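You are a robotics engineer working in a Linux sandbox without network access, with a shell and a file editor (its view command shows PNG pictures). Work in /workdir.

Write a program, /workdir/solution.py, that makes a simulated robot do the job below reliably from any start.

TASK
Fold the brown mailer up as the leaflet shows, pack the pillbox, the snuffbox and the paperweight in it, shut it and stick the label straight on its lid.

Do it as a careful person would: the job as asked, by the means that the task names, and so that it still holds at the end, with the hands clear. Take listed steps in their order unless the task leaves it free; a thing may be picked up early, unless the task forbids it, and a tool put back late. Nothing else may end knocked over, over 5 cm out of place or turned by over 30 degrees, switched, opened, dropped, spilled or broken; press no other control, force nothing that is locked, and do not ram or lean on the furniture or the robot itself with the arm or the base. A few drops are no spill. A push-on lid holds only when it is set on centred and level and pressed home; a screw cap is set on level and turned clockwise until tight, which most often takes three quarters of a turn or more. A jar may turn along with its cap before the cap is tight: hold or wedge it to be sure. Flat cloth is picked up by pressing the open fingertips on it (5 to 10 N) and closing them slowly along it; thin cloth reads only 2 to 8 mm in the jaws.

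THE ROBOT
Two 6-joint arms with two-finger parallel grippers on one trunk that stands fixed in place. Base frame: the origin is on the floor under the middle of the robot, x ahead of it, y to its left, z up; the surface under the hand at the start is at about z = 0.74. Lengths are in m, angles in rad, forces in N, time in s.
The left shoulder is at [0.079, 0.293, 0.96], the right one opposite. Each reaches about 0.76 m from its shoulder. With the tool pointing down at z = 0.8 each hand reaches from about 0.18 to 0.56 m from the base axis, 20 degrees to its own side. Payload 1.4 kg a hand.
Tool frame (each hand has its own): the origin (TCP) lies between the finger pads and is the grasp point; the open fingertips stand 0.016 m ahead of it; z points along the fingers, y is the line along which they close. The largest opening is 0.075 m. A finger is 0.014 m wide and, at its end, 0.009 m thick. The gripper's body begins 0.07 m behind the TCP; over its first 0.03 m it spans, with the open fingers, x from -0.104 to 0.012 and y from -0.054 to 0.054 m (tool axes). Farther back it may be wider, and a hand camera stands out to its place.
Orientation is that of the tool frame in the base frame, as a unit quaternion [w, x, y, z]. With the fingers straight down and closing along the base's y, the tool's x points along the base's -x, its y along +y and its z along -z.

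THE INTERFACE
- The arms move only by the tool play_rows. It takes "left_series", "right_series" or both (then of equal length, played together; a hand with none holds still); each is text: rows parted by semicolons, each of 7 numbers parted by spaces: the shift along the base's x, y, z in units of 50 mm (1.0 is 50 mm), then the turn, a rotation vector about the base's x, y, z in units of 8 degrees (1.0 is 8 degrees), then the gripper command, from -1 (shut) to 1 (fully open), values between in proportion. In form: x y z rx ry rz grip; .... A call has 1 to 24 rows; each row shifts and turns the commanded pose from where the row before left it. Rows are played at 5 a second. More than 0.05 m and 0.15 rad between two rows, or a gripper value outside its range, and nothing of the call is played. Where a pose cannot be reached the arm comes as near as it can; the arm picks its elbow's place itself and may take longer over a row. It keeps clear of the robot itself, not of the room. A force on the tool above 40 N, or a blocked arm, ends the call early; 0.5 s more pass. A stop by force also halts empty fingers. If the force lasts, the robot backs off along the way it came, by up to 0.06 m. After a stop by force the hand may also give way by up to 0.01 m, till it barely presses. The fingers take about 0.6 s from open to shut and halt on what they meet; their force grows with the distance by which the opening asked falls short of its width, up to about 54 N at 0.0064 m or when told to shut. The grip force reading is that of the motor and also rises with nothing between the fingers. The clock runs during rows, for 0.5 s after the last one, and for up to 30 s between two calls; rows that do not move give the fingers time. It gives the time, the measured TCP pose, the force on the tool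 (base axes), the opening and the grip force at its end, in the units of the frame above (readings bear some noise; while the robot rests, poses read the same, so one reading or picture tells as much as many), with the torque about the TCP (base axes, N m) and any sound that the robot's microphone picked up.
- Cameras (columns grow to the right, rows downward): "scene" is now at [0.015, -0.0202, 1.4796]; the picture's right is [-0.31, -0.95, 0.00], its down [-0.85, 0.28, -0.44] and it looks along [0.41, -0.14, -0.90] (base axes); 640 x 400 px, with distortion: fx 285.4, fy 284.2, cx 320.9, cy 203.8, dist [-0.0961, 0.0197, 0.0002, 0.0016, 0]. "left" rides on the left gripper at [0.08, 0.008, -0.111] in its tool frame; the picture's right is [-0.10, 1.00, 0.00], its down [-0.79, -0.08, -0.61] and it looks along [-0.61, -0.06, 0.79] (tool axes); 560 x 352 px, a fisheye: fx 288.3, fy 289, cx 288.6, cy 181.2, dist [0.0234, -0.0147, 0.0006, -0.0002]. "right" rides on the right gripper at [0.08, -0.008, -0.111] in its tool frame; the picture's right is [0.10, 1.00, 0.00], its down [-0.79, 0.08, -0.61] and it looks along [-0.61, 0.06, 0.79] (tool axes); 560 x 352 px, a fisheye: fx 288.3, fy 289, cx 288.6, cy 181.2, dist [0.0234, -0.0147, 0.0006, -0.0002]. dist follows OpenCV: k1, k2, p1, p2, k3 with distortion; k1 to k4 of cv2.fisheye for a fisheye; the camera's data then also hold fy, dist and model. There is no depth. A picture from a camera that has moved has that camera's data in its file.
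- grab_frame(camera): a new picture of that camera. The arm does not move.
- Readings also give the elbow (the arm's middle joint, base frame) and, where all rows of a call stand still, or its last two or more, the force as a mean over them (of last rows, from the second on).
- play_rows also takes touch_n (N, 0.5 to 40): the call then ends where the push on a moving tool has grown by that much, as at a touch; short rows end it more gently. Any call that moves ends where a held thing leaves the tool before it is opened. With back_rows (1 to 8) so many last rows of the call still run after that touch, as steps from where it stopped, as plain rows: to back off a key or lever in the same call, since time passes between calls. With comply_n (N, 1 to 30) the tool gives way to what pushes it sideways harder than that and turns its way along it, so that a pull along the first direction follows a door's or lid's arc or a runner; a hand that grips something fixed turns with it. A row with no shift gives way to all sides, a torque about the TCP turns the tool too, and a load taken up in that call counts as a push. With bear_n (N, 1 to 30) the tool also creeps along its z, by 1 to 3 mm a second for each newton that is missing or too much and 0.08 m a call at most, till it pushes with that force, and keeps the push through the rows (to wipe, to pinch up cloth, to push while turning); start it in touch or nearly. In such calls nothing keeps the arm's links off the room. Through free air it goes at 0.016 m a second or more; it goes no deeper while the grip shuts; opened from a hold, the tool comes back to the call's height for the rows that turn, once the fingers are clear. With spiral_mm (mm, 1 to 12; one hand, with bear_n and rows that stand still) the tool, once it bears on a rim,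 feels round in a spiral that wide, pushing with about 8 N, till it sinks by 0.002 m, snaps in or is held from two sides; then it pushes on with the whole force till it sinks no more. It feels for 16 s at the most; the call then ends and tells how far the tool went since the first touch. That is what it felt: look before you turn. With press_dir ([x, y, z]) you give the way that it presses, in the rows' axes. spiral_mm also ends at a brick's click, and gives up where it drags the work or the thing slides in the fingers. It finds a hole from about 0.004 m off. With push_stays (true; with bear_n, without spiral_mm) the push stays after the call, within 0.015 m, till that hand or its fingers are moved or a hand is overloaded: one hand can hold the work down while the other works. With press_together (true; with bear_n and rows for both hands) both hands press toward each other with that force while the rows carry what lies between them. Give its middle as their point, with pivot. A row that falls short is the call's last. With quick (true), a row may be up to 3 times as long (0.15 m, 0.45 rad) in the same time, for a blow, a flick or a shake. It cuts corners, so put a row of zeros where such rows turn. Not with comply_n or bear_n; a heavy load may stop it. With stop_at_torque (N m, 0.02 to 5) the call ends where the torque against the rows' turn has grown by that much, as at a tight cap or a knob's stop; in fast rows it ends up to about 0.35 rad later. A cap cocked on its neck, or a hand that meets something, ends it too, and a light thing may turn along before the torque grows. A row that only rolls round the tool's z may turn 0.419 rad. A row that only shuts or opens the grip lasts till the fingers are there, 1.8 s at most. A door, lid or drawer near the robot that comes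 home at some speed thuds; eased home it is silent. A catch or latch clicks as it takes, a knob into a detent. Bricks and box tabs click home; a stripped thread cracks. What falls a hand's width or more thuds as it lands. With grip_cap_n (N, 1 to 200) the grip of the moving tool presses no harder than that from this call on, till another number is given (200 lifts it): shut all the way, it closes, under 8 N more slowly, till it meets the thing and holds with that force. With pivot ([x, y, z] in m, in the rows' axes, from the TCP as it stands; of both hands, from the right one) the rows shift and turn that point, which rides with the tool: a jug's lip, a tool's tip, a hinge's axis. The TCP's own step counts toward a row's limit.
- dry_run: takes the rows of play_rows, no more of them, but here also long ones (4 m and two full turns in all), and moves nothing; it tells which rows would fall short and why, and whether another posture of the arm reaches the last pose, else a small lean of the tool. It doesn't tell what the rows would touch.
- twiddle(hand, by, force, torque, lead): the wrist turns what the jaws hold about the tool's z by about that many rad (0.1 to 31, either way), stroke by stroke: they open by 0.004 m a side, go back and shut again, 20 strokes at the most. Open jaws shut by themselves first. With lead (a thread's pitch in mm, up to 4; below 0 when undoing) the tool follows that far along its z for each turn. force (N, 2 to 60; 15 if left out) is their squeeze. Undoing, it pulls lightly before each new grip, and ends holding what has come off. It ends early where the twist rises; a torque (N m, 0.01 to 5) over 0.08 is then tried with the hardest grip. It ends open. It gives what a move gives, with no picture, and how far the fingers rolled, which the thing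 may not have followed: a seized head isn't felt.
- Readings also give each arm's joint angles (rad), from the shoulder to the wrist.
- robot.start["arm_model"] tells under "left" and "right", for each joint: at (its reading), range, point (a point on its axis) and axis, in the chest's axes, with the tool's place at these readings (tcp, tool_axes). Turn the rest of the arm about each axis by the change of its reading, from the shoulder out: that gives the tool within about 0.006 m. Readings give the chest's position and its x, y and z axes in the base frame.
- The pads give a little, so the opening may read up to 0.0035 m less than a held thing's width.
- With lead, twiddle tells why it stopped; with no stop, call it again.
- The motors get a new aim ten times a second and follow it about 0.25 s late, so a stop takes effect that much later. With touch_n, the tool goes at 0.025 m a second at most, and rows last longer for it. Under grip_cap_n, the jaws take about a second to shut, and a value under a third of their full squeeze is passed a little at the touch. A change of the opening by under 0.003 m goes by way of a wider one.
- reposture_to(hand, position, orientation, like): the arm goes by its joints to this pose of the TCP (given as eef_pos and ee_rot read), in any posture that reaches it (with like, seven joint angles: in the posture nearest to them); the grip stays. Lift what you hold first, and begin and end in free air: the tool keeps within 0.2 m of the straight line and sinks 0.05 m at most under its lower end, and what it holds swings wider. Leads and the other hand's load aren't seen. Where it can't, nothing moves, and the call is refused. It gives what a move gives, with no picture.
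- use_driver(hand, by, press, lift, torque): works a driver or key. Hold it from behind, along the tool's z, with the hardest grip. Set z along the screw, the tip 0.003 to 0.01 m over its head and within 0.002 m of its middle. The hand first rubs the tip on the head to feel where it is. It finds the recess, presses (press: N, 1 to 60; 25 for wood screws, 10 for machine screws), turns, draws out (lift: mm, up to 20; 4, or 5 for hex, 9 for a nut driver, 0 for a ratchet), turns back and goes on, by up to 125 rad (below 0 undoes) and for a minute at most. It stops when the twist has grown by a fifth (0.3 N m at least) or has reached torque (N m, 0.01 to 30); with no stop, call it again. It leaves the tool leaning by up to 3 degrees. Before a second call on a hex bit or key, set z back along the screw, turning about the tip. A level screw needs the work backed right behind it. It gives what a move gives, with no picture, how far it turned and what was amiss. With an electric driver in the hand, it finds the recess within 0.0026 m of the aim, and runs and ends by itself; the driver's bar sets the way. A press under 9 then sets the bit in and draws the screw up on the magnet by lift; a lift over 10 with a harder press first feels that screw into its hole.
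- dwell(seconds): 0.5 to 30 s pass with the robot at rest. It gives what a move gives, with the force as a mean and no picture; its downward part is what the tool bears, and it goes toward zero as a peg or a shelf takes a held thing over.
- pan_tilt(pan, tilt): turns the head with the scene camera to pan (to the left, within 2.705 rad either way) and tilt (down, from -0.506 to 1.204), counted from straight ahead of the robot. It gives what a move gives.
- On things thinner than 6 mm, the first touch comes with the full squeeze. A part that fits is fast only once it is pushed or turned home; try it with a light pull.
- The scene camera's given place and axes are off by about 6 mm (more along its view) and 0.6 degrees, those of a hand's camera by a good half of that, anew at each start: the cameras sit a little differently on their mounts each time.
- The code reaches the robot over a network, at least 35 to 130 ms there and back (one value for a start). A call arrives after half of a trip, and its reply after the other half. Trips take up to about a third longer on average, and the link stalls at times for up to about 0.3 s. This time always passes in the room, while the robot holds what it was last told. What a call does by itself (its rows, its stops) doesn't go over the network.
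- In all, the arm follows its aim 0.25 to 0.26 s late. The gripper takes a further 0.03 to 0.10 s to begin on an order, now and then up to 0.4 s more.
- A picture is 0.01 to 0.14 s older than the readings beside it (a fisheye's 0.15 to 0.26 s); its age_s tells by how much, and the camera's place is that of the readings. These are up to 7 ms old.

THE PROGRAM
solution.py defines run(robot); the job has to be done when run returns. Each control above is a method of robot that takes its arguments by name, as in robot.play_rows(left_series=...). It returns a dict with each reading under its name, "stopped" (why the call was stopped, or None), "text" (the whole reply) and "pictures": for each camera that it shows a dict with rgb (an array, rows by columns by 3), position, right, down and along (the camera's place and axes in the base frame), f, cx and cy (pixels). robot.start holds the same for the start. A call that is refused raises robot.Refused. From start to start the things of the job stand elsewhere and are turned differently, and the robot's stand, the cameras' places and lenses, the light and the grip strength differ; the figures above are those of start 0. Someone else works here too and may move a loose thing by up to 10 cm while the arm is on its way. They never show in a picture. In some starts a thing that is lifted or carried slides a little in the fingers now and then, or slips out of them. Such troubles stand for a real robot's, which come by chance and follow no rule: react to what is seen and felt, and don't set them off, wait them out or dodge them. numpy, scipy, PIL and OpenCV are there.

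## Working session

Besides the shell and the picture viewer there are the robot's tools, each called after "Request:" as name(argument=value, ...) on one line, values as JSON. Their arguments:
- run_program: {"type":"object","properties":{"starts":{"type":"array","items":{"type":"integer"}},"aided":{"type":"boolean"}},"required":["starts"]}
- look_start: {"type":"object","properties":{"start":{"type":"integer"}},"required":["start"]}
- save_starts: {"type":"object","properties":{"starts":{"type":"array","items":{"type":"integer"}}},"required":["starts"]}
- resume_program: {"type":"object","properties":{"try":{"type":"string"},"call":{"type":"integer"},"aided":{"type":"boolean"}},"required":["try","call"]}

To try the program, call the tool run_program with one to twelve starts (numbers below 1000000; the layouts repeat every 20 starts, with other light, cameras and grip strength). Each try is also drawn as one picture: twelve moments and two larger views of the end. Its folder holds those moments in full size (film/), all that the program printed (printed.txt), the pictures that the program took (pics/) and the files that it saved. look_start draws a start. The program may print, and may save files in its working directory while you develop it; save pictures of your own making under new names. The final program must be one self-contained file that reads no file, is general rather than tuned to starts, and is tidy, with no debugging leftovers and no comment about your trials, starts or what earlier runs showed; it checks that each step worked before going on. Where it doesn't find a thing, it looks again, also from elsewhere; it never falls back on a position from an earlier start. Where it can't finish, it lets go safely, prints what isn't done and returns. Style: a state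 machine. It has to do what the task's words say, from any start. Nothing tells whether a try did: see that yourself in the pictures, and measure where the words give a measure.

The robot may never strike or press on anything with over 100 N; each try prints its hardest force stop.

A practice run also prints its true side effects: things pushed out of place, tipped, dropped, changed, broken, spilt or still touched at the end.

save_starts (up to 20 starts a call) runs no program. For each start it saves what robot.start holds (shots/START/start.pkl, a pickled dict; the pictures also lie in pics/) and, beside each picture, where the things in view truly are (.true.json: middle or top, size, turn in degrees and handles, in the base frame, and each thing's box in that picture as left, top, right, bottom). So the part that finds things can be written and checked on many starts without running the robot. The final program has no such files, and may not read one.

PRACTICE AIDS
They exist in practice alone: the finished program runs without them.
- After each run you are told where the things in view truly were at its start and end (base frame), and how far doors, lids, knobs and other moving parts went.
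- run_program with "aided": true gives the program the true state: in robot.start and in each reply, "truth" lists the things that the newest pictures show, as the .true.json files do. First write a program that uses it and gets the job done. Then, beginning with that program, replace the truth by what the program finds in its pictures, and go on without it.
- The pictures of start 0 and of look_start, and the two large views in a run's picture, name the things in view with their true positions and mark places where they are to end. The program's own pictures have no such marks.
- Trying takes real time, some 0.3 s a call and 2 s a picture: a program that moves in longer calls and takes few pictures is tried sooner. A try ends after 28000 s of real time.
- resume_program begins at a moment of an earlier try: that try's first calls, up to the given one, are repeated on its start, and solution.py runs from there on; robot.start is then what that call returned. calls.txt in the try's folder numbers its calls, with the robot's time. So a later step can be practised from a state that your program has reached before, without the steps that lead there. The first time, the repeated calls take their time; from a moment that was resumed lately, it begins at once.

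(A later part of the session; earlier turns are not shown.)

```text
truly, parts that move: brown mailer right lid wing turns from 90 (shut) to 0 (open) degrees: 0 at the start, 0 to 0 on the way, 0 at the end; brown mailer right back ear turns from 90 (shut) to 0 (open) degrees: 0 at the start, 0 to 0 on the way, 0 at the end; brown mailer lid turns from 90 (shut) to 0 (open) degrees: -0 at the start, -0 to -0 on the way, -0 at the end; brown mailer back wall turns from 90 (shut) to 0 (open) degrees: -0 at the start, -0 to -0 on the way, -0 at the end; brown mailer right outer wall turns from 90 (shut) to 0 (open) degrees: -0 at the start, -0 to -0 on the way, -0 at the end; brown mailer tuck flap turns from 90 (shut) to 0 (open) degrees: -0 at the start, -0 to -0 on the way, -0 at the end; brown mailer right wall top turns from 90 (shut) to 0 (open) degrees: -0 at the start, -0 to -0 on the way, -0 at the end; brown mailer right inner wall turns from 90 (shut) to 0 (open) degrees: 0 at the start, 0 to 0 on the way, 0 at the end
FAILURE calibrate could not calibrate the left hand
end at calibrate t=82 real=170 cpu=17  | (257.1 -150.9 -25.0)
repeats {'calibrate the left hand': 4}

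start 26: the program ran to its end; ended at 957 s after 546 calls; force stops 2, the hardest at 40 N; side effects: none; picture: runs/088_start26/film.png
truly, at the start (base frame, m): brown mailer middle [0.295, -0.026, 0.741], turned -86.0 degrees; pillbox middle [0.462, 0.172, 0.751], turned 75.0 degrees; brown mailer inside top [0.299, -0.026, 0.743], turned -86.0 degrees; snuffbox middle [0.511, 0.357, 0.751], turned -85.0 degrees; paperweight middle [0.416, 0.352, 0.751], turned -119.0 degrees; label middle [0.375, -0.325, 0.815], turned -112.0 degrees; brown mailer left inner wall middle [0.283, 0.16, 0.741], turned to -0.0 degrees (shut 90.0, open 0.0); brown mailer right outer wall middle [0.304, -0.152, 0.741], turned to -0.0 degrees (shut 90.0, open 0.0); brown mailer left wall top middle [0.285, 0.13, 0.741], turned to -0.0 degrees (shut 90.0, open 0.0); brown mailer right back ear middle [0.381, -0.138, 0.741], turned to 0.0 degrees (shut 90.0, open 0.0); brown mailer right wall top middle [0.306, -0.183, 0.741], turned to -0.0 degrees (shut 90.0, open 0.0); brown mailer back wall middle [0.374, -0.021, 0.741], turned to -0.0 degrees (shut 90.0, open 0.0); brown mailer right front ear middle [0.226, -0.148, 0.741], turned to -0.0 degrees (shut 90.0, open 0.0); brown mailer right inner wall middle [0.308, -0.212, 0.741], turned to 0.0 degrees (shut 90.0, open 0.0); brown mailer left outer wall middle [0.287, 0.1, 0.741], turned to -0.0 degrees (shut 90.0, open 0.0); brown mailer front wall middle [0.217, -0.031, 0.741], turned to 0.0 degrees (shut 90.0, open 0.0)
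truly, at the end (base frame, m): label middle [0.43, -0.025, 0.796], turned -58.0 degrees; brown mailer left wall top middle [0.368, 0.079, 0.796], turned to 93.1 degrees (shut 90.0, open 0.0); brown mailer left lid wing middle [0.372, 0.072, 0.774], turned to 88.9 degrees (shut 90.0, open 0.0); brown mailer left outer wall middle [0.366, 0.082, 0.769], turned to 89.5 degrees (shut 90.0, open 0.0); brown mailer left inner wall middle [0.369, 0.076, 0.769], turned to 86.1 degrees (shut 90.0, open 0.0); brown mailer right wall top middle [0.466, -0.085, 0.797], turned to 83.2 degrees (shut 90.0, open 0.0); brown mailer right lid wing middle [0.462, -0.077, 0.774], turned to 88.9 degrees (shut 90.0, open 0.0); brown mailer right inner wall middle [0.464, -0.081, 0.771], turned to 96.0 degrees (shut 90.0, open 0.0); brown mailer right outer wall middle [0.467, -0.087, 0.769], turned to 89.5 degrees (shut 90.0, open 0.0); brown mailer front wall middle [0.372, -0.03, 0.769], turned to 89.0 degrees (shut 90.0, open 0.0); brown mailer lid middle [0.417, -0.003, 0.794], turned to 91.2 degrees (shut 90.0, open 0.0); brown mailer tuck flap middle [0.375, -0.028, 0.768], turned to 88.3 degrees (shut 90.0, open 0.0); label feeder middle [0.417, -0.342, 0.777], turned -112.0 degrees; brown mailer back wall middle [0.46, 0.023, 0.769], turned to 91.4 degrees (shut 90.0, open 0.0); leaflet middle [0.707, 0.1, 0.873], turned -80.0 degrees
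truly, parts that move: brown mailer left inner wall turns from 90 (shut) to 0 (open) degrees: -0 at the start, -0 to 110.5 on the way, 86.1 at the end; brown mailer right outer wall turns from 90 (shut) to 0 (open) degrees: -0 at the start, -0 to 90.5 on the way, 89.5 at the end; brown mailer left wall top turns from 90 (shut) to 0 (open) degrees: -0 at the start, -0.8 to 99.3 on the way, 93.1 at the end; brown mailer right back ear turns from 90 (shut) to 0 (open) degrees: 0 at the start, -48.7 to 152.8 on the way, 89.5 at the end; brown mailer right wall top turns from 90 (shut) to 0 (open) degrees: -0 at the start, -0.5 to 99.3 on the way, 83.2 at the end; brown mailer back wall turns from 90 (shut) to 0 (open) degrees: -0 at the start, -0 to 151.7 on the way, 91.4 at the end; brown mailer right front ear turns from 90 (shut) to 0 (open) degrees: -0 at the start, -24.9 to 149.2 on the way, 89.4 at the end; brown mailer right inner wall turns from 90 (shut) to 0 (open) degrees: 0 at the start, 0 to 109.5 on the way, 96 at the end
label [  0. -26.  56.] 1 3 Hold(roll=90, slant=15, pitch=55)
end at None t=956 real=1618 cpu=53 F=89 B=91 lid=91 tuck=88 LFe=89 LBe=89 Lw=89 Lo=90 Lt=93 Li=86 RFe=89 RBe=90 Rw=89 Ro=90 Rt=83 Ri=96 | (416.6 -2.8 31.0)
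repeats {'clear the table': 3, 'roll in the right wall': 4, 'roll in the left wall': 3}

start 27: the program ran to its end; ended at 1062 s after 631 calls; force stops 0; side effects: none; picture: runs/088_start27/film.png
truly, at the start (base frame, m): brown mailer middle [0.3, -0.03, 0.741], turned -94.0 degrees; pillbox middle [0.383, 0.213, 0.751], turned -12.0 degrees; brown mailer inside top [0.304, -0.03, 0.743], turned -94.0 degrees; snuffbox middle [0.431, 0.354, 0.751], turned -105.0 degrees; paperweight middle [0.268, 0.238, 0.751], turned 43.0 degrees; label middle [0.389, -0.351, 0.815], turned -97.0 degrees; brown mailer left inner wall middle [0.313, 0.157, 0.741], turned to -0.0 degrees (shut 90.0, open 0.0); brown mailer front wall middle [0.221, -0.024, 0.741], turned to 0.0 degrees (shut 90.0, open 0.0); brown mailer left wall top middle [0.311, 0.127, 0.741], turned to -0.0 degrees (shut 90.0, open 0.0); brown mailer right outer wall middle [0.29, -0.155, 0.741], turned to -0.0 degrees (shut 90.0, open 0.0); brown mailer right front ear middle [0.214, -0.141, 0.741], turned to -0.0 degrees (shut 90.0, open 0.0); brown mailer back wall middle [0.379, -0.035, 0.741], turned to -0.0 degrees (shut 90.0, open 0.0); brown mailer left outer wall middle [0.309, 0.096, 0.741], turned to -0.0 degrees (shut 90.0, open 0.0); brown mailer right wall top middle [0.288, -0.186, 0.741], turned to -0.0 degrees (shut 90.0, open 0.0); brown mailer right back ear middle [0.368, -0.152, 0.741], turned to 0.0 degrees (shut 90.0, open 0.0); brown mailer left back ear middle [0.386, 0.082, 0.741], turned to 0.0 degrees (shut 90.0, open 0.0)
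truly, at the end (base frame, m): brown mailer middle [0.344, -0.022, 0.741], turned -87.0 degrees; snuffbox middle [0.336, -0.025, 0.754], turned -91.0 degrees; paperweight middle [0.347, 0.023, 0.754], turned 16.0 degrees; label middle [0.389, -0.351, 0.815], turned -97.0 degrees; brown mailer left lid wing middle [0.337, 0.066, 0.807], turned to 87.9 degrees (shut 90.0, open 0.0); brown mailer right lid wing middle [0.344, -0.11, 0.807], turned to 87.9 degrees (shut 90.0, open 0.0); brown mailer left wall top middle [0.34, 0.073, 0.796], turned to 93.1 degrees (shut 90.0, open 0.0); brown mailer right wall top middle [0.348, -0.117, 0.797], turned to 88.2 degrees (shut 90.0, open 0.0); brown mailer tuck flap middle [0.288, -0.024, 0.84], turned to 58.5 degrees (shut 90.0, open 0.0); brown mailer left outer wall middle [0.339, 0.077, 0.769], turned to 89.5 degrees (shut 90.0, open 0.0); brown mailer right outer wall middle [0.348, -0.12, 0.769], turned to 89.5 degrees (shut 90.0, open 0.0); brown mailer lid middle [0.352, -0.022, 0.823], turned to 55.9 degrees (shut 90.0, open 0.0); brown mailer front wall middle [0.293, -0.024, 0.769], turned to 91.4 degrees (shut 90.0, open 0.0); label feeder middle [0.434, -0.356, 0.777], turned -97.0 degrees
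truly, parts that move: brown mailer left inner wall turns from 90 (shut) to 0 (open) degrees: -0 at the start, -0.3 to 112.6 on the way, 86.2 at the end; brown mailer front wall turns from 90 (shut) to 0 (open) degrees: 0 at the start, 0 to 145.2 on the way, 91.4 at the end; brown mailer left wall top turns from 90 (shut) to 0 (open) degrees: -0 at the start, -1 to 99.4 on the way, 93.1 at the end; brown mailer right outer wall turns from 90 (shut) to 0 (open) degrees: -0 at the start, -0.1 to 90.6 on the way, 89.5 at the end; brown mailer right front ear turns from 90 (shut) to 0 (open) degrees: -0 at the start, -19.7 to 151.1 on the way, 89.4 at the end; brown mailer back wall turns from 90 (shut) to 0 (open) degrees: -0 at the start, -0 to 143.3 on the way, 91.4 at the end; brown mailer left outer wall turns from 90 (shut) to 0 (open) degrees: -0 at the start, -0.1 to 90.7 on the way, 89.5 at the end; brown mailer right wall top turns from 90 (shut) to 0 (open) degrees: -0 at the start, -0.5 to 99.3 on the way, 88.2 at the end
FAILURE shut_lid could not shut the lid
end at shut_lid t=1062 real=1812 cpu=54 F=91 B=91 lid=56 tuck=58 LFe=89 LBe=89 Lw=88 Lo=90 Lt=93 Li=86 RFe=89 RBe=89 Rw=88 Ro=90 Rt=88 Ri=91 | (343.8 -21.8 2.5)
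repeats {'clear the table': 3, 'roll in the right wall': 4, 'roll in the left wall': 4, 'pack the paperweight': 3, 'shut the lid': 4}

start 28: the program ran to its end; ended at 574 s after 297 calls; force stops 1, the hardest at 40 N; side effects: parcel bench is still touched; picture: runs/088_start28/film.png
truly, at the start (base frame, m): brown mailer middle [0.278, -0.121, 0.741], turned -88.0 degrees; pillbox middle [0.503, 0.223, 0.751], turned 82.0 degrees; brown mailer inside top [0.282, -0.121, 0.743], turned -88.0 degrees; snuffbox middle [0.347, 0.216, 0.751], turned 85.0 degrees; paperweight middle [0.428, 0.123, 0.751], turned 178.0 degrees; label middle [0.48, -0.33, 0.815], turned -111.0 degrees; brown mailer back wall middle [0.357, -0.119, 0.741], turned to -0.0 degrees (shut 90.0, open 0.0); brown mailer front wall middle [0.199, -0.123, 0.741], turned to -0.0 degrees (shut 90.0, open 0.0); brown mailer left back ear middle [0.353, -0.002, 0.741], turned to 0.0 degrees (shut 90.0, open 0.0); brown mailer lid middle [0.435, -0.117, 0.741], turned to -0.0 degrees (shut 90.0, open 0.0); brown mailer left outer wall middle [0.275, 0.005, 0.741], turned to -0.0 degrees (shut 90.0, open 0.0); brown mailer right back ear middle [0.359, -0.236, 0.741], turned to 0.0 degrees (shut 90.0, open 0.0); brown mailer right outer wall middle [0.282, -0.247, 0.741], turned to -0.0 degrees (shut 90.0, open 0.0); brown mailer left wall top middle [0.274, 0.036, 0.741], turned to -0.0 degrees (shut 90.0, open 0.0); brown mailer left front ear middle [0.197, -0.006, 0.741], turned to -0.0 degrees (shut 90.0, open 0.0); brown mailer left lid wing middle [0.432, -0.01, 0.741], turned to 0.0 degrees (shut 90.0, open 0.0)
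truly, at the end (base frame, m): brown mailer middle [0.372, 0.211, 0.79], turned -18.0 degrees; pillbox middle [0.488, 0.386, 0.751], turned 102.0 degrees; brown mailer inside top [0.373, 0.214, 0.787], turned -18.0 degrees; snuffbox middle [0.393, 0.37, 0.751], turned 75.0 degrees; paperweight middle [0.543, 0.37, 0.751], turned 178.0 degrees; label middle [0.48, -0.33, 0.815], turned -111.0 degrees; brown mailer left inner wall middle [0.194, 0.268, 0.791], turned to 0.4 degrees (shut 90.0, open 0.0); brown mailer left wall top middle [0.222, 0.259, 0.791], turned to -0.1 degrees (shut 90.0, open 0.0); brown mailer left outer wall middle [0.252, 0.25, 0.791], turned to -0.8 degrees (shut 90.0, open 0.0); brown mailer right inner wall middle [0.467, 0.21, 0.799], turned to 100.5 degrees (shut 90.0, open 0.0); brown mailer right outer wall middle [0.474, 0.206, 0.799], turned to 89.6 degrees (shut 90.0, open 0.0); brown mailer right back ear middle [0.474, 0.219, 0.768], turned to 89.8 degrees (shut 90.0, open 0.0); brown mailer left front ear middle [0.286, 0.255, 0.826], turned to 88.7 degrees (shut 90.0, open 0.0); brown mailer right front ear middle [0.467, 0.197, 0.825], turned to 89.5 degrees (shut 90.0, open 0.0); brown mailer back wall middle [0.385, 0.253, 0.747], turned to 81.9 degrees (shut 90.0, open 0.0); brown mailer front wall middle [0.375, 0.221, 0.847], turned to 91.4 degrees (shut 90.0, open 0.0)
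truly, parts that move: brown mailer back wall turns from 90 (shut) to 0 (open) degrees: -0 at the start, -0 to 150.7 on the way, 81.9 at the end; brown mailer front wall turns from 90 (shut) to 0 (open) degrees: -0 at the start, -0 to 147 on the way, 91.4 at the end; brown mailer left back ear turns from 90 (shut) to 0 (open) degrees: 0 at the start, -45.5 to 150.6 on the way, 87.5 at the end; brown mailer lid turns from 90 (shut) to 0 (open) degrees: -0 at the start, -1.8 to 13.4 on the way, -0.1 at the end; brown mailer left outer wall turns from 90 (shut) to 0 (open) degrees: -0 at the start, -0.8 to 9.7 on the way, -0.8 at the end; brown mailer right back ear turns from 90 (shut) to 0 (open) degrees: 0 at the start, -44.3 to 151.8 on the way, 89.8 at the end; brown mailer right outer wall turns from 90 (shut) to 0 (open) degrees: -0 at the start, -0 to 90.5 on the way, 89.6 at the end; brown mailer left wall top turns from 90 (shut) to 0 (open) degrees: -0 at the start, -0.8 to 5.7 on the way, -0.1 at the end
FAILURE fold_sides the right hand cannot reach [0.5 0.1 0.9]
end at fold_sides t=573 real=1038 cpu=41 F=91 B=82 LFe=89 LBe=88 RFe=90 RBe=90 Rw=1 Ro=90 Rt=79 Ri=100 | (375.9 224.6 77.5) t72
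repeats {'clear the table': 3, 'slide the blank into place': 2, 'roll in the right wall': 4}

start 33: the program ran to its end; ended at 793 s after 435 calls; force stops 1, the hardest at 40 N; side effects: none; picture: runs/088_start33/film.png
truly, at the start (base frame, m): brown mailer middle [0.31, 0.014, 0.741], turned -106.0 degrees; pillbox middle [0.23, 0.329, 0.751], turned -107.0 degrees; brown mailer inside top [0.314, 0.013, 0.743], turned -106.0 degrees; snuffbox middle [0.422, 0.371, 0.751], turned -162.0 degrees; paperweight middle [0.48, 0.26, 0.751], turned -49.0 degrees; label middle [0.393, -0.31, 0.815], turned -72.0 degrees; brown mailer right outer wall middle [0.276, -0.108, 0.741], turned to -0.0 degrees (shut 90.0, open 0.0); brown mailer front wall middle [0.235, 0.035, 0.741], turned to 0.0 degrees (shut 90.0, open 0.0); brown mailer right front ear middle [0.204, -0.078, 0.741], turned to -0.0 degrees (shut 90.0, open 0.0); brown mailer right wall top middle [0.268, -0.137, 0.741], turned to -0.0 degrees (shut 90.0, open 0.0); brown mailer back wall middle [0.387, -0.008, 0.741], turned to -0.0 degrees (shut 90.0, open 0.0); brown mailer right back ear middle [0.353, -0.12, 0.741], turned to 0.0 degrees (shut 90.0, open 0.0); brown mailer right inner wall middle [0.26, -0.166, 0.741], turned to 0.0 degrees (shut 90.0, open 0.0); brown mailer left inner wall middle [0.361, 0.194, 0.741], turned to -0.0 degrees (shut 90.0, open 0.0); brown mailer left wall top middle [0.353, 0.165, 0.741], turned to -0.0 degrees (shut 90.0, open 0.0); brown mailer left front ear middle [0.268, 0.148, 0.741], turned to -0.0 degrees (shut 90.0, open 0.0)
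truly, at the end (base frame, m): brown mailer middle [0.425, 0.09, 0.741], turned -121.0 degrees; pillbox middle [0.394, 0.417, 0.751], turned -107.0 degrees; brown mailer inside top [0.428, 0.088, 0.743], turned -121.0 degrees; snuffbox middle [0.466, 0.424, 0.751], turned -109.0 degrees; paperweight middle [0.542, 0.419, 0.751], turned -49.0 degrees; label middle [0.393, -0.31, 0.815], turned -72.0 degrees; brown mailer right lid wing middle [0.418, -0.031, 0.847], turned to -0.2 degrees (shut 90.0, open 0.0); brown mailer right inner wall middle [0.37, -0.001, 0.8], turned to 70.5 degrees (shut 90.0, open 0.0); brown mailer right wall top middle [0.356, -0.023, 0.788], turned to 40.0 degrees (shut 90.0, open 0.0); brown mailer tuck flap middle [0.475, 0.06, 0.92], turned to -1.2 degrees (shut 90.0, open 0.0); brown mailer right outer wall middle [0.365, -0.008, 0.763], turned to 52.1 degrees (shut 90.0, open 0.0); brown mailer right front ear middle [0.347, 0.023, 0.77], turned to 81.9 degrees (shut 90.0, open 0.0); brown mailer right back ear middle [0.402, -0.009, 0.77], turned to 84.2 degrees (shut 90.0, open 0.0); brown mailer lid middle [0.474, 0.061, 0.846], turned to 4.8 degrees (shut 90.0, open 0.0); brown mailer left lid wing middle [0.529, 0.152, 0.847], turned to 0.3 degrees (shut 90.0, open 0.0); brown mailer left front ear middle [0.448, 0.189, 0.77], turned to 85.2 degrees (shut 90.0, open 0.0)
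truly, parts that move: brown mailer right outer wall turns from 90 (shut) to 0 (open) degrees: -0 at the start, -0 to 90.5 on the way, 52.1 at the end; brown mailer front wall turns from 90 (shut) to 0 (open) degrees: 0 at the start, 0 to 142 on the way, 84.2 at the end; brown mailer right front ear turns from 90 (shut) to 0 (open) degrees: -0 at the start, -0.7 to 134.6 on the way, 81.9 at the end; brown mailer right wall top turns from 90 (shut) to 0 (open) degrees: -0 at the start, -0.5 to 71.2 on the way, 40 at the end; brown mailer back wall turns from 90 (shut) to 0 (open) degrees: -0 at the start, -0 to 90.5 on the way, 84.7 at the end; brown mailer right back ear turns from 90 (shut) to 0 (open) degrees: 0 at the start, -50 to 144.5 on the way, 84.2 at the end; brown mailer right inner wall turns from 90 (shut) to 0 (open) degrees: 0 at the start, -0.6 to 118.8 on the way, 70.5 at the end; brown mailer left inner wall turns from 90 (shut) to 0 (open) degrees: -0 at the start, -0 to 0.8 on the way, 0.1 at the end
FAILURE fold_sides could not roll in the right wall
end at fold_sides t=792 real=1377 cpu=44 F=84 B=85 lid=5 tuck=-1 LFe=85 LBe=88 RFe=82 RBe=84 Ro=52 Rt=40 Ri=70 | (425.0 90.0 -31.4)
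repeats {'clear the table': 3, 'raise the back wall': 2, 'roll in the right wall': 11}

start 34: the program ran to its end; ended at 558 s after 296 calls; force stops 0; side effects: parcel box is still touched; parcel box right roll is still touched; parcel box right inner is still touched; picture: runs/088_start34/film.png
truly, at the start (base frame, m): brown mailer middle [0.208, 0.09, 0.741], turned -90.0 degrees; pillbox middle [0.218, 0.499, 0.751], turned -69.0 degrees; brown mailer inside top [0.212, 0.09, 0.743], turned -90.0 degrees; snuffbox middle [0.355, 0.329, 0.751], turned 148.0 degrees; paperweight middle [0.376, 0.444, 0.751], turned 172.0 degrees; label middle [0.334, -0.255, 0.815], turned -115.0 degrees; brown mailer back wall middle [0.287, 0.09, 0.741], turned to -0.0 degrees (shut 90.0, open 0.0); brown mailer right back ear middle [0.285, -0.027, 0.741], turned to 0.0 degrees (shut 90.0, open 0.0); brown mailer right outer wall middle [0.208, -0.036, 0.741], turned to -0.0 degrees (shut 90.0, open 0.0); brown mailer lid middle [0.364, 0.09, 0.741], turned to -0.0 degrees (shut 90.0, open 0.0); brown mailer right lid wing middle [0.365, -0.017, 0.741], turned to 0.0 degrees (shut 90.0, open 0.0); brown mailer left inner wall middle [0.208, 0.277, 0.741], turned to 0.0 degrees (shut 90.0, open 0.0); brown mailer right wall top middle [0.208, -0.067, 0.741], turned to -0.0 degrees (shut 90.0, open 0.0); brown mailer left wall top middle [0.208, 0.247, 0.741], turned to -0.0 degrees (shut 90.0, open 0.0); brown mailer left back ear middle [0.285, 0.207, 0.741], turned to 0.0 degrees (shut 90.0, open 0.0); brown mailer front wall middle [0.129, 0.09, 0.741], turned to -0.0 degrees (shut 90.0, open 0.0)
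truly, at the end (base frame, m): brown mailer middle [0.481, 0.242, 0.741], turned -105.0 degrees; brown mailer inside top [0.484, 0.241, 0.743], turned -105.0 degrees; snuffbox middle [0.475, 0.472, 0.751], turned 105.0 degrees; paperweight middle [0.376, 0.444, 0.751], turned 172.0 degrees; label middle [0.334, -0.255, 0.815], turned -115.0 degrees; brown mailer right inner wall middle [0.452, 0.135, 0.794], turned to 94.9 degrees (shut 90.0, open 0.0); brown mailer right wall top middle [0.446, 0.111, 0.786], turned to 27.3 degrees (shut 90.0, open 0.0); brown mailer right outer wall middle [0.451, 0.129, 0.762], turned to 48.7 degrees (shut 90.0, open 0.0); brown mailer right front ear middle [0.425, 0.166, 0.77], turned to 108.7 degrees (shut 90.0, open 0.0); brown mailer right back ear middle [0.488, 0.145, 0.77], turned to 98.0 degrees (shut 90.0, open 0.0); brown mailer left front ear middle [0.473, 0.343, 0.77], turned to 87.3 degrees (shut 90.0, open 0.0); brown mailer left back ear middle [0.536, 0.328, 0.77], turned to 83.5 degrees (shut 90.0, open 0.0); brown mailer front wall middle [0.427, 0.256, 0.768], turned to 82.0 degrees (shut 90.0, open 0.0); brown mailer back wall middle [0.533, 0.228, 0.769], turned to 84.7 degrees (shut 90.0, open 0.0); brown mailer left outer wall middle [0.513, 0.363, 0.742], turned to 0.1 degrees (shut 90.0, open 0.0); brown mailer right lid wing middle [0.525, 0.123, 0.845], turned to -35.5 degrees (shut 90.0, open 0.0)
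truly, parts that move: brown mailer back wall turns from 90 (shut) to 0 (open) degrees: -0 at the start, -0 to 149.4 on the way, 84.7 at the end; brown mailer right back ear turns from 90 (shut) to 0 (open) degrees: 0 at the start, -39.7 to 144.8 on the way, 98 at the end; brown mailer right outer wall turns from 90 (shut) to 0 (open) degrees: -0 at the start, -0.1 to 91.9 on the way, 48.7 at the end; brown mailer lid turns from 90 (shut) to 0 (open) degrees: -0 at the start, -1.8 to 13.9 on the way, -0.1 at the end; brown mailer right lid wing turns from 90 (shut) to 0 (open) degrees: 0 at the start, -42.5 to 12.7 on the way, -35.5 at the end; brown mailer left inner wall turns from 90 (shut) to 0 (open) degrees: 0 at the start, -0.2 to 0.9 on the way, -0.2 at the end; brown mailer right wall top turns from 90 (shut) to 0 (open) degrees: -0 at the start, -0.5 to 61.1 on the way, 27.3 at the end; brown mailer left wall top turns from 90 (shut) to 0 (open) degrees: -0 at the start, -0.8 to 0.1 on the way, -0.1 at the end
FAILURE fold_sides the left hand cannot reach [0.5 0.3 0.8]
end at fold_sides t=557 real=1042 cpu=33 F=82 B=85 LFe=87 LBe=84 RFe=109 RBe=98 Rw=-36 Ro=49 Rt=27 Ri=95 | (480.7 241.7 -14.9)
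repeats {'push the mailer away': 2, 'roll in the right wall': 6}

start 36: the program ran to its end; ended at 1073 s after 582 calls; force stops 0; side effects: none; picture: runs/088_start36/film.png
truly, at the start (base frame, m): brown mailer middle [0.369, -0.034, 0.741], turned -101.0 degrees; pillbox middle [0.295, 0.306, 0.751], turned -124.0 degrees; brown mailer inside top [0.373, -0.035, 0.743], turned -101.0 degrees; snuffbox middle [0.502, 0.289, 0.751], turned -43.0 degrees; paperweight middle [0.364, 0.264, 0.751], turned -109.0 degrees; label middle [0.346, -0.382, 0.815], turned -68.0 degrees; brown mailer right front ear middle [0.27, -0.134, 0.741], turned to -0.0 degrees (shut 90.0, open 0.0); brown mailer right outer wall middle [0.345, -0.157, 0.741], turned to -0.0 degrees (shut 90.0, open 0.0); brown mailer front wall middle [0.292, -0.018, 0.741], turned to 0.0 degrees (shut 90.0, open 0.0); brown mailer right wall top middle [0.339, -0.188, 0.741], turned to -0.0 degrees (shut 90.0, open 0.0); brown mailer right back ear middle [0.422, -0.164, 0.741], turned to 0.0 degrees (shut 90.0, open 0.0); brown mailer right inner wall middle [0.333, -0.217, 0.741], turned to 0.0 degrees (shut 90.0, open 0.0); brown mailer back wall middle [0.447, -0.049, 0.741], turned to -0.0 degrees (shut 90.0, open 0.0); brown mailer left front ear middle [0.316, 0.096, 0.741], turned to -0.0 degrees (shut 90.0, open 0.0); brown mailer left outer wall middle [0.394, 0.09, 0.741], turned to -0.0 degrees (shut 90.0, open 0.0); brown mailer left inner wall middle [0.406, 0.149, 0.741], turned to -0.0 degrees (shut 90.0, open 0.0)
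truly, at the end (base frame, m): label middle [0.433, -0.024, 0.796], turned -61.0 degrees; brown mailer left wall top middle [0.373, 0.083, 0.796], turned to 92.7 degrees (shut 90.0, open 0.0); brown mailer right wall top middle [0.466, -0.083, 0.797], turned to 82.2 degrees (shut 90.0, open 0.0); brown mailer left lid wing middle [0.378, 0.077, 0.774], turned to 88.9 degrees (shut 90.0, open 0.0); brown mailer left outer wall middle [0.371, 0.086, 0.769], turned to 89.5 degrees (shut 90.0, open 0.0); brown mailer left inner wall middle [0.375, 0.08, 0.769], turned to 86.6 degrees (shut 90.0, open 0.0); brown mailer right lid wing middle [0.463, -0.076, 0.774], turned to 88.9 degrees (shut 90.0, open 0.0); brown mailer right inner wall middle [0.464, -0.08, 0.771], turned to 97.0 degrees (shut 90.0, open 0.0); brown mailer right outer wall middle [0.467, -0.086, 0.769], turned to 89.5 degrees (shut 90.0, open 0.0); brown mailer front wall middle [0.374, -0.025, 0.769], turned to 89.2 degrees (shut 90.0, open 0.0); brown mailer lid middle [0.42, 0.0, 0.794], turned to 91.4 degrees (shut 90.0, open 0.0); brown mailer tuck flap middle [0.377, -0.024, 0.768], turned to 88.1 degrees (shut 90.0, open 0.0); label feeder middle [0.388, -0.365, 0.777], turned -68.0 degrees; brown mailer back wall middle [0.464, 0.025, 0.769], turned to 91.2 degrees (shut 90.0, open 0.0); leaflet middle [0.724, 0.074, 0.873], turned -84.0 degrees
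truly, parts that move: brown mailer right front ear turns from 90 (shut) to 0 (open) degrees: -0 at the start, -23.4 to 147.1 on the way, 89.4 at the end; brown mailer right outer wall turns from 90 (shut) to 0 (open) degrees: -0 at the start, -0.1 to 90.6 on the way, 89.5 at the end; brown mailer front wall turns from 90 (shut) to 0 (open) degrees: 0 at the start, 0 to 146.6 on the way, 89.2 at the end; brown mailer right wall top turns from 90 (shut) to 0 (open) degrees: -0 at the start, -0.5 to 99.3 on the way, 82.2 at the end; brown mailer right back ear turns from 90 (shut) to 0 (open) degrees: 0 at the start, -45.9 to 148.8 on the way, 89.5 at the end; brown mailer right inner wall turns from 90 (shut) to 0 (open) degrees: 0 at the start, -0.2 to 106.8 on the way, 97 at the end; brown mailer back wall turns from 90 (shut) to 0 (open) degrees: -0 at the start, -0 to 151.1 on the way, 91.2 at the end; brown mailer left front ear turns from 90 (shut) to 0 (open) degrees: -0 at the start, -23.4 to 151 on the way, 89.4 at the end
label [  0. -28.  56.] 0 3 Hold(roll=-90, slant=0, pitch=55)
end at None t=1072 real=1738 cpu=53 F=89 B=91 lid=91 tuck=88 LFe=89 LBe=89 Lw=89 Lo=90 Lt=93 Li=87 RFe=89 RBe=90 Rw=89 Ro=90 Rt=82 Ri=97 | (419.4 0.1 29.2)
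repeats {'clear the table': 3, 'roll in the right wall': 4, 'roll in the left wall': 3, 'pack the pillbox': 2}

start 37: the program ran to its end; ended at 943 s after 533 calls; force stops 1, the hardest at 40 N; side effects: none; picture: runs/088_start37/film.png
truly, at the start (base frame, m): brown mailer middle [0.27, -0.012, 0.741], turned -73.0 degrees; pillbox middle [0.213, 0.335, 0.751], turned -85.0 degrees; brown mailer inside top [0.274, -0.011, 0.743], turned -73.0 degrees; snuffbox middle [0.329, 0.216, 0.751], turned 19.0 degrees; paperweight middle [0.252, 0.232, 0.751], turned -21.0 degrees; label middle [0.463, -0.358, 0.815], turned -71.0 degrees; brown mailer right outer wall middle [0.306, -0.133, 0.741], turned to -0.0 degrees (shut 90.0, open 0.0); brown mailer right back ear middle [0.378, -0.102, 0.741], turned to 0.0 degrees (shut 90.0, open 0.0); brown mailer right wall top middle [0.315, -0.162, 0.741], turned to -0.0 degrees (shut 90.0, open 0.0); brown mailer right inner wall middle [0.324, -0.191, 0.741], turned to 0.0 degrees (shut 90.0, open 0.0); brown mailer right front ear middle [0.229, -0.147, 0.741], turned to -0.0 degrees (shut 90.0, open 0.0); brown mailer back wall middle [0.346, 0.011, 0.741], turned to -0.0 degrees (shut 90.0, open 0.0); brown mailer right lid wing middle [0.451, -0.069, 0.741], turned to 0.0 degrees (shut 90.0, open 0.0); brown mailer front wall middle [0.194, -0.035, 0.741], turned to 0.0 degrees (shut 90.0, open 0.0); brown mailer lid middle [0.42, 0.033, 0.741], turned to -0.0 degrees (shut 90.0, open 0.0); brown mailer left back ear middle [0.31, 0.123, 0.741], turned to 0.0 degrees (shut 90.0, open 0.0)
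truly, at the end (base frame, m): label middle [0.43, -0.02, 0.796], turned -61.0 degrees; brown mailer left wall top middle [0.369, 0.083, 0.796], turned to 93.9 degrees (shut 90.0, open 0.0); brown mailer left lid wing middle [0.373, 0.077, 0.774], turned to 88.8 degrees (shut 90.0, open 0.0); brown mailer left outer wall middle [0.367, 0.086, 0.769], turned to 89.5 degrees (shut 90.0, open 0.0); brown mailer right wall top middle [0.463, -0.082, 0.797], turned to 86.0 degrees (shut 90.0, open 0.0); brown mailer left inner wall middle [0.371, 0.08, 0.769], turned to 85.4 degrees (shut 90.0, open 0.0); brown mailer right lid wing middle [0.459, -0.075, 0.774], turned to 88.9 degrees (shut 90.0, open 0.0); brown mailer right outer wall middle [0.464, -0.085, 0.769], turned to 89.5 degrees (shut 90.0, open 0.0); brown mailer right inner wall middle [0.461, -0.079, 0.77], turned to 93.2 degrees (shut 90.0, open 0.0); brown mailer front wall middle [0.371, -0.025, 0.769], turned to 89.0 degrees (shut 90.0, open 0.0); brown mailer lid middle [0.416, 0.001, 0.794], turned to 91.1 degrees (shut 90.0, open 0.0); brown mailer tuck flap middle [0.373, -0.024, 0.768], turned to 88.5 degrees (shut 90.0, open 0.0); brown mailer back wall middle [0.46, 0.026, 0.769], turned to 91.4 degrees (shut 90.0, open 0.0); label feeder middle [0.506, -0.343, 0.777], turned -71.0 degrees; leaflet middle [0.697, -0.037, 0.873], turned -88.0 degrees
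truly, parts that move: brown mailer right outer wall turns from 90 (shut) to 0 (open) degrees: -0 at the start, -0.1 to 90.5 on the way, 89.5 at the end; brown mailer right back ear turns from 90 (shut) to 0 (open) degrees: 0 at the start, -48.8 to 152.6 on the way, 89.4 at the end; brown mailer right wall top turns from 90 (shut) to 0 (open) degrees: -0 at the start, -0.5 to 99.3 on the way, 86 at the end; brown mailer right inner wall turns from 90 (shut) to 0 (open) degrees: 0 at the start, -0.7 to 109.5 on the way, 93.2 at the end; brown mailer right front ear turns from 90 (shut) to 0 (open) degrees: -0 at the start, -23.8 to 153 on the way, 89.4 at the end; brown mailer back wall turns from 90 (shut) to 0 (open) degrees: -0 at the start, -0 to 151.8 on the way, 91.4 at the end; brown mailer right lid wing turns from 90 (shut) to 0 (open) degrees: 0 at the start, -0.3 to 144.1 on the way, 88.9 at the end; brown mailer front wall turns from 90 (shut) to 0 (open) degrees: 0 at the start, 0 to 146.8 on the way, 89 at the end
label [  2. -25.  56.] -1 2 Hold(roll=-90, slant=0, pitch=55)
end at None t=943 real=1675 cpu=55 F=89 B=91 lid=91 tuck=88 LFe=89 LBe=89 Lw=89 Lo=90 Lt=94 Li=85 RFe=89 RBe=89 Rw=89 Ro=90 Rt=86 Ri=93 | (415.9 0.6 29.6)
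repeats {'clear the table': 3, 'roll in the right wall': 4, 'roll in the left wall': 3}

start 38: the program ran to its end; ended at 980 s after 560 calls; force stops 0; side effects: none; picture: runs/088_start38/film.png
truly, at the start (base frame, m): brown mailer middle [0.366, 0.024, 0.741], turned -88.0 degrees; pillbox middle [0.281, 0.282, 0.751], turned 143.0 degrees; brown mailer inside top [0.37, 0.024, 0.743], turned -88.0 degrees; snuffbox middle [0.4, 0.284, 0.751], turned 130.0 degrees; paperweight middle [0.48, 0.285, 0.751], turned 120.0 degrees; label middle [0.505, -0.415, 0.815], turned -120.0 degrees; brown mailer right front ear middle [0.293, -0.097, 0.741], turned to -0.0 degrees (shut 90.0, open 0.0); brown mailer front wall middle [0.287, 0.02, 0.741], turned to 0.0 degrees (shut 90.0, open 0.0); brown mailer right outer wall middle [0.371, -0.102, 0.741], turned to -0.0 degrees (shut 90.0, open 0.0); brown mailer right wall top middle [0.373, -0.133, 0.741], turned to -0.0 degrees (shut 90.0, open 0.0); brown mailer left inner wall middle [0.358, 0.21, 0.741], turned to -0.0 degrees (shut 90.0, open 0.0); brown mailer left wall top middle [0.36, 0.18, 0.741], turned to -0.0 degrees (shut 90.0, open 0.0); brown mailer right inner wall middle [0.374, -0.163, 0.741], turned to 0.0 degrees (shut 90.0, open 0.0); brown mailer left outer wall middle [0.361, 0.15, 0.741], turned to -0.0 degrees (shut 90.0, open 0.0); brown mailer left front ear middle [0.284, 0.138, 0.741], turned to -0.0 degrees (shut 90.0, open 0.0); brown mailer right back ear middle [0.448, -0.09, 0.741], turned to 0.0 degrees (shut 90.0, open 0.0)
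truly, at the end (base frame, m): brown mailer middle [0.382, 0.009, 0.741], turned -87.0 degrees; brown mailer inside top [0.386, 0.009, 0.743], turned -87.0 degrees; snuffbox middle [0.374, 0.011, 0.754], turned 92.0 degrees; label middle [0.505, -0.415, 0.815], turned -120.0 degrees; brown mailer left lid wing middle [0.375, 0.097, 0.809], turned to 87.9 degrees (shut 90.0, open 0.0); brown mailer right lid wing middle [0.383, -0.079, 0.808], turned to 87.9 degrees (shut 90.0, open 0.0); brown mailer left wall top middle [0.378, 0.104, 0.797], turned to 81.4 degrees (shut 90.0, open 0.0); brown mailer right wall top middle [0.387, -0.086, 0.797], turned to 79.6 degrees (shut 90.0, open 0.0); brown mailer tuck flap middle [0.328, 0.007, 0.842], turned to 59.8 degrees (shut 90.0, open 0.0); brown mailer left outer wall middle [0.378, 0.108, 0.769], turned to 89.6 degrees (shut 90.0, open 0.0); brown mailer right outer wall middle [0.387, -0.089, 0.769], turned to 89.6 degrees (shut 90.0, open 0.0); brown mailer right inner wall middle [0.386, -0.082, 0.771], turned to 99.5 degrees (shut 90.0, open 0.0); brown mailer lid middle [0.391, 0.01, 0.825], turned to 54.3 degrees (shut 90.0, open 0.0); brown mailer front wall middle [0.331, 0.007, 0.769], turned to 91.4 degrees (shut 90.0, open 0.0); label feeder middle [0.545, -0.438, 0.777], turned -120.0 degrees
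truly, parts that move: brown mailer right front ear turns from 90 (shut) to 0 (open) degrees: -0 at the start, -19 to 139.8 on the way, 89.4 at the end; brown mailer front wall turns from 90 (shut) to 0 (open) degrees: 0 at the start, 0 to 145 on the way, 91.4 at the end; brown mailer right outer wall turns from 90 (shut) to 0 (open) degrees: -0 at the start, -0 to 90.5 on the way, 89.6 at the end; brown mailer right wall top turns from 90 (shut) to 0 (open) degrees: -0 at the start, -0.4 to 88.8 on the way, 79.6 at the end; brown mailer left inner wall turns from 90 (shut) to 0 (open) degrees: -0 at the start, -0.8 to 108.9 on the way, 97.8 at the end; brown mailer left wall top turns from 90 (shut) to 0 (open) degrees: -0 at the start, -0.8 to 93 on the way, 81.4 at the end; brown mailer right inner wall turns from 90 (shut) to 0 (open) degrees: 0 at the start, 0 to 110.9 on the way, 99.5 at the end; brown mailer left outer wall turns from 90 (shut) to 0 (open) degrees: -0 at the start, -0.1 to 90.6 on the way, 89.6 at the end
FAILURE shut_lid could not shut the lid
end at shut_lid t=980 real=1687 cpu=50 F=91 B=91 lid=54 tuck=60 LFe=89 LBe=89 Lw=88 Lo=90 Lt=81 Li=98 RFe=89 RBe=90 Rw=88 Ro=90 Rt=80 Ri=100 | (382.2 9.2 2.6)
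repeats {'clear the table': 3, 'roll in the right wall': 4, 'roll in the left wall': 3, 'shut the lid': 4}

start 52: the program ran to its end; ended at 1008 s after 554 calls; force stops 1, the hardest at 40 N; side effects: none; picture: runs/088_start52/film.png
truly, at the start (base frame, m): brown mailer middle [0.285, 0.063, 0.741], turned -117.0 degrees; pillbox middle [0.279, 0.43, 0.751], turned 85.0 degrees; brown mailer inside top [0.289, 0.061, 0.743], turned -117.0 degrees; snuffbox middle [0.295, 0.307, 0.751], turned -13.0 degrees; paperweight middle [0.383, 0.391, 0.751], turned -144.0 degrees; label middle [0.251, -0.25, 0.815], turned -125.0 degrees; brown mailer right outer wall middle [0.228, -0.049, 0.741], turned to -0.0 degrees (shut 90.0, open 0.0); brown mailer right back ear middle [0.301, -0.076, 0.741], turned to 0.0 degrees (shut 90.0, open 0.0); brown mailer back wall middle [0.356, 0.027, 0.741], turned to -0.0 degrees (shut 90.0, open 0.0); brown mailer right wall top middle [0.214, -0.076, 0.741], turned to -0.0 degrees (shut 90.0, open 0.0); brown mailer right front ear middle [0.163, -0.006, 0.741], turned to -0.0 degrees (shut 90.0, open 0.0); brown mailer front wall middle [0.215, 0.099, 0.741], turned to 0.0 degrees (shut 90.0, open 0.0); brown mailer right inner wall middle [0.2, -0.103, 0.741], turned to 0.0 degrees (shut 90.0, open 0.0); brown mailer left front ear middle [0.27, 0.203, 0.741], turned to -0.0 degrees (shut 90.0, open 0.0); brown mailer right lid wing middle [0.376, -0.103, 0.741], turned to 0.0 degrees (shut 90.0, open 0.0); brown mailer lid middle [0.425, -0.008, 0.741], turned to -0.0 degrees (shut 90.0, open 0.0)
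truly, at the end (base frame, m): label middle [0.251, -0.25, 0.815], turned -125.0 degrees; brown mailer left wall top middle [0.367, 0.083, 0.797], turned to 81.4 degrees (shut 90.0, open 0.0); brown mailer left lid wing middle [0.371, 0.077, 0.774], turned to 88.9 degrees (shut 90.0, open 0.0); brown mailer left outer wall middle [0.365, 0.086, 0.769], turned to 89.5 degrees (shut 90.0, open 0.0); brown mailer left inner wall middle [0.368, 0.08, 0.771], turned to 97.8 degrees (shut 90.0, open 0.0); brown mailer right wall top middle [0.462, -0.082, 0.797], turned to 83.9 degrees (shut 90.0, open 0.0); label feeder middle [0.288, -0.276, 0.777], turned -125.0 degrees; brown mailer right lid wing middle [0.459, -0.075, 0.774], turned to 88.9 degrees (shut 90.0, open 0.0); brown mailer right inner wall middle [0.46, -0.078, 0.771], turned to 95.3 degrees (shut 90.0, open 0.0); brown mailer right outer wall middle [0.464, -0.085, 0.769], turned to 89.5 degrees (shut 90.0, open 0.0); brown mailer front wall middle [0.369, -0.025, 0.769], turned to 89.1 degrees (shut 90.0, open 0.0); brown mailer lid middle [0.415, 0.001, 0.794], turned to 91.4 degrees (shut 90.0, open 0.0); brown mailer tuck flap middle [0.372, -0.024, 0.768], turned to 88.1 degrees (shut 90.0, open 0.0); brown mailer back wall middle [0.458, 0.026, 0.769], turned to 91.2 degrees (shut 90.0, open 0.0); leaflet middle [0.665, 0.005, 0.873], turned -92.0 degrees
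truly, parts that move: brown mailer right outer wall turns from 90 (shut) to 0 (open) degrees: -0 at the start, -0.2 to 90.6 on the way, 89.5 at the end; brown mailer right back ear turns from 90 (shut) to 0 (open) degrees: 0 at the start, -42.5 to 148.3 on the way, 89.5 at the end; brown mailer back wall turns from 90 (shut) to 0 (open) degrees: -0 at the start, -0 to 150.4 on the way, 91.2 at the end; brown mailer right wall top turns from 90 (shut) to 0 (open) degrees: -0 at the start, -0.5 to 98.2 on the way, 83.9 at the end; brown mailer right front ear turns from 90 (shut) to 0 (open) degrees: -0 at the start, -20.6 to 145.8 on the way, 89.4 at the end; brown mailer front wall turns from 90 (shut) to 0 (open) degrees: 0 at the start, 0 to 145.6 on the way, 89.1 at the end; brown mailer right inner wall turns from 90 (shut) to 0 (open) degrees: 0 at the start, 0 to 108.1 on the way, 95.3 at the end; brown mailer left front ear turns from 90 (shut) to 0 (open) degrees: -0 at the start, -20.6 to 149.4 on the way, 89.4 at the end
label [-267. -135.   75.] -65 0 Hold(roll=90, slant=0, pitch=25)
end at None t=1008 real=1756 cpu=58 F=89 B=91 lid=91 tuck=88 LFe=89 LBe=89 Lw=89 Lo=90 Lt=81 Li=98 RFe=89 RBe=90 Rw=89 Ro=90 Rt=84 Ri=95 | (414.2 0.7 30.0)
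repeats {'clear the table': 3, 'roll in the right wall': 4, 'roll in the left wall': 3}
```

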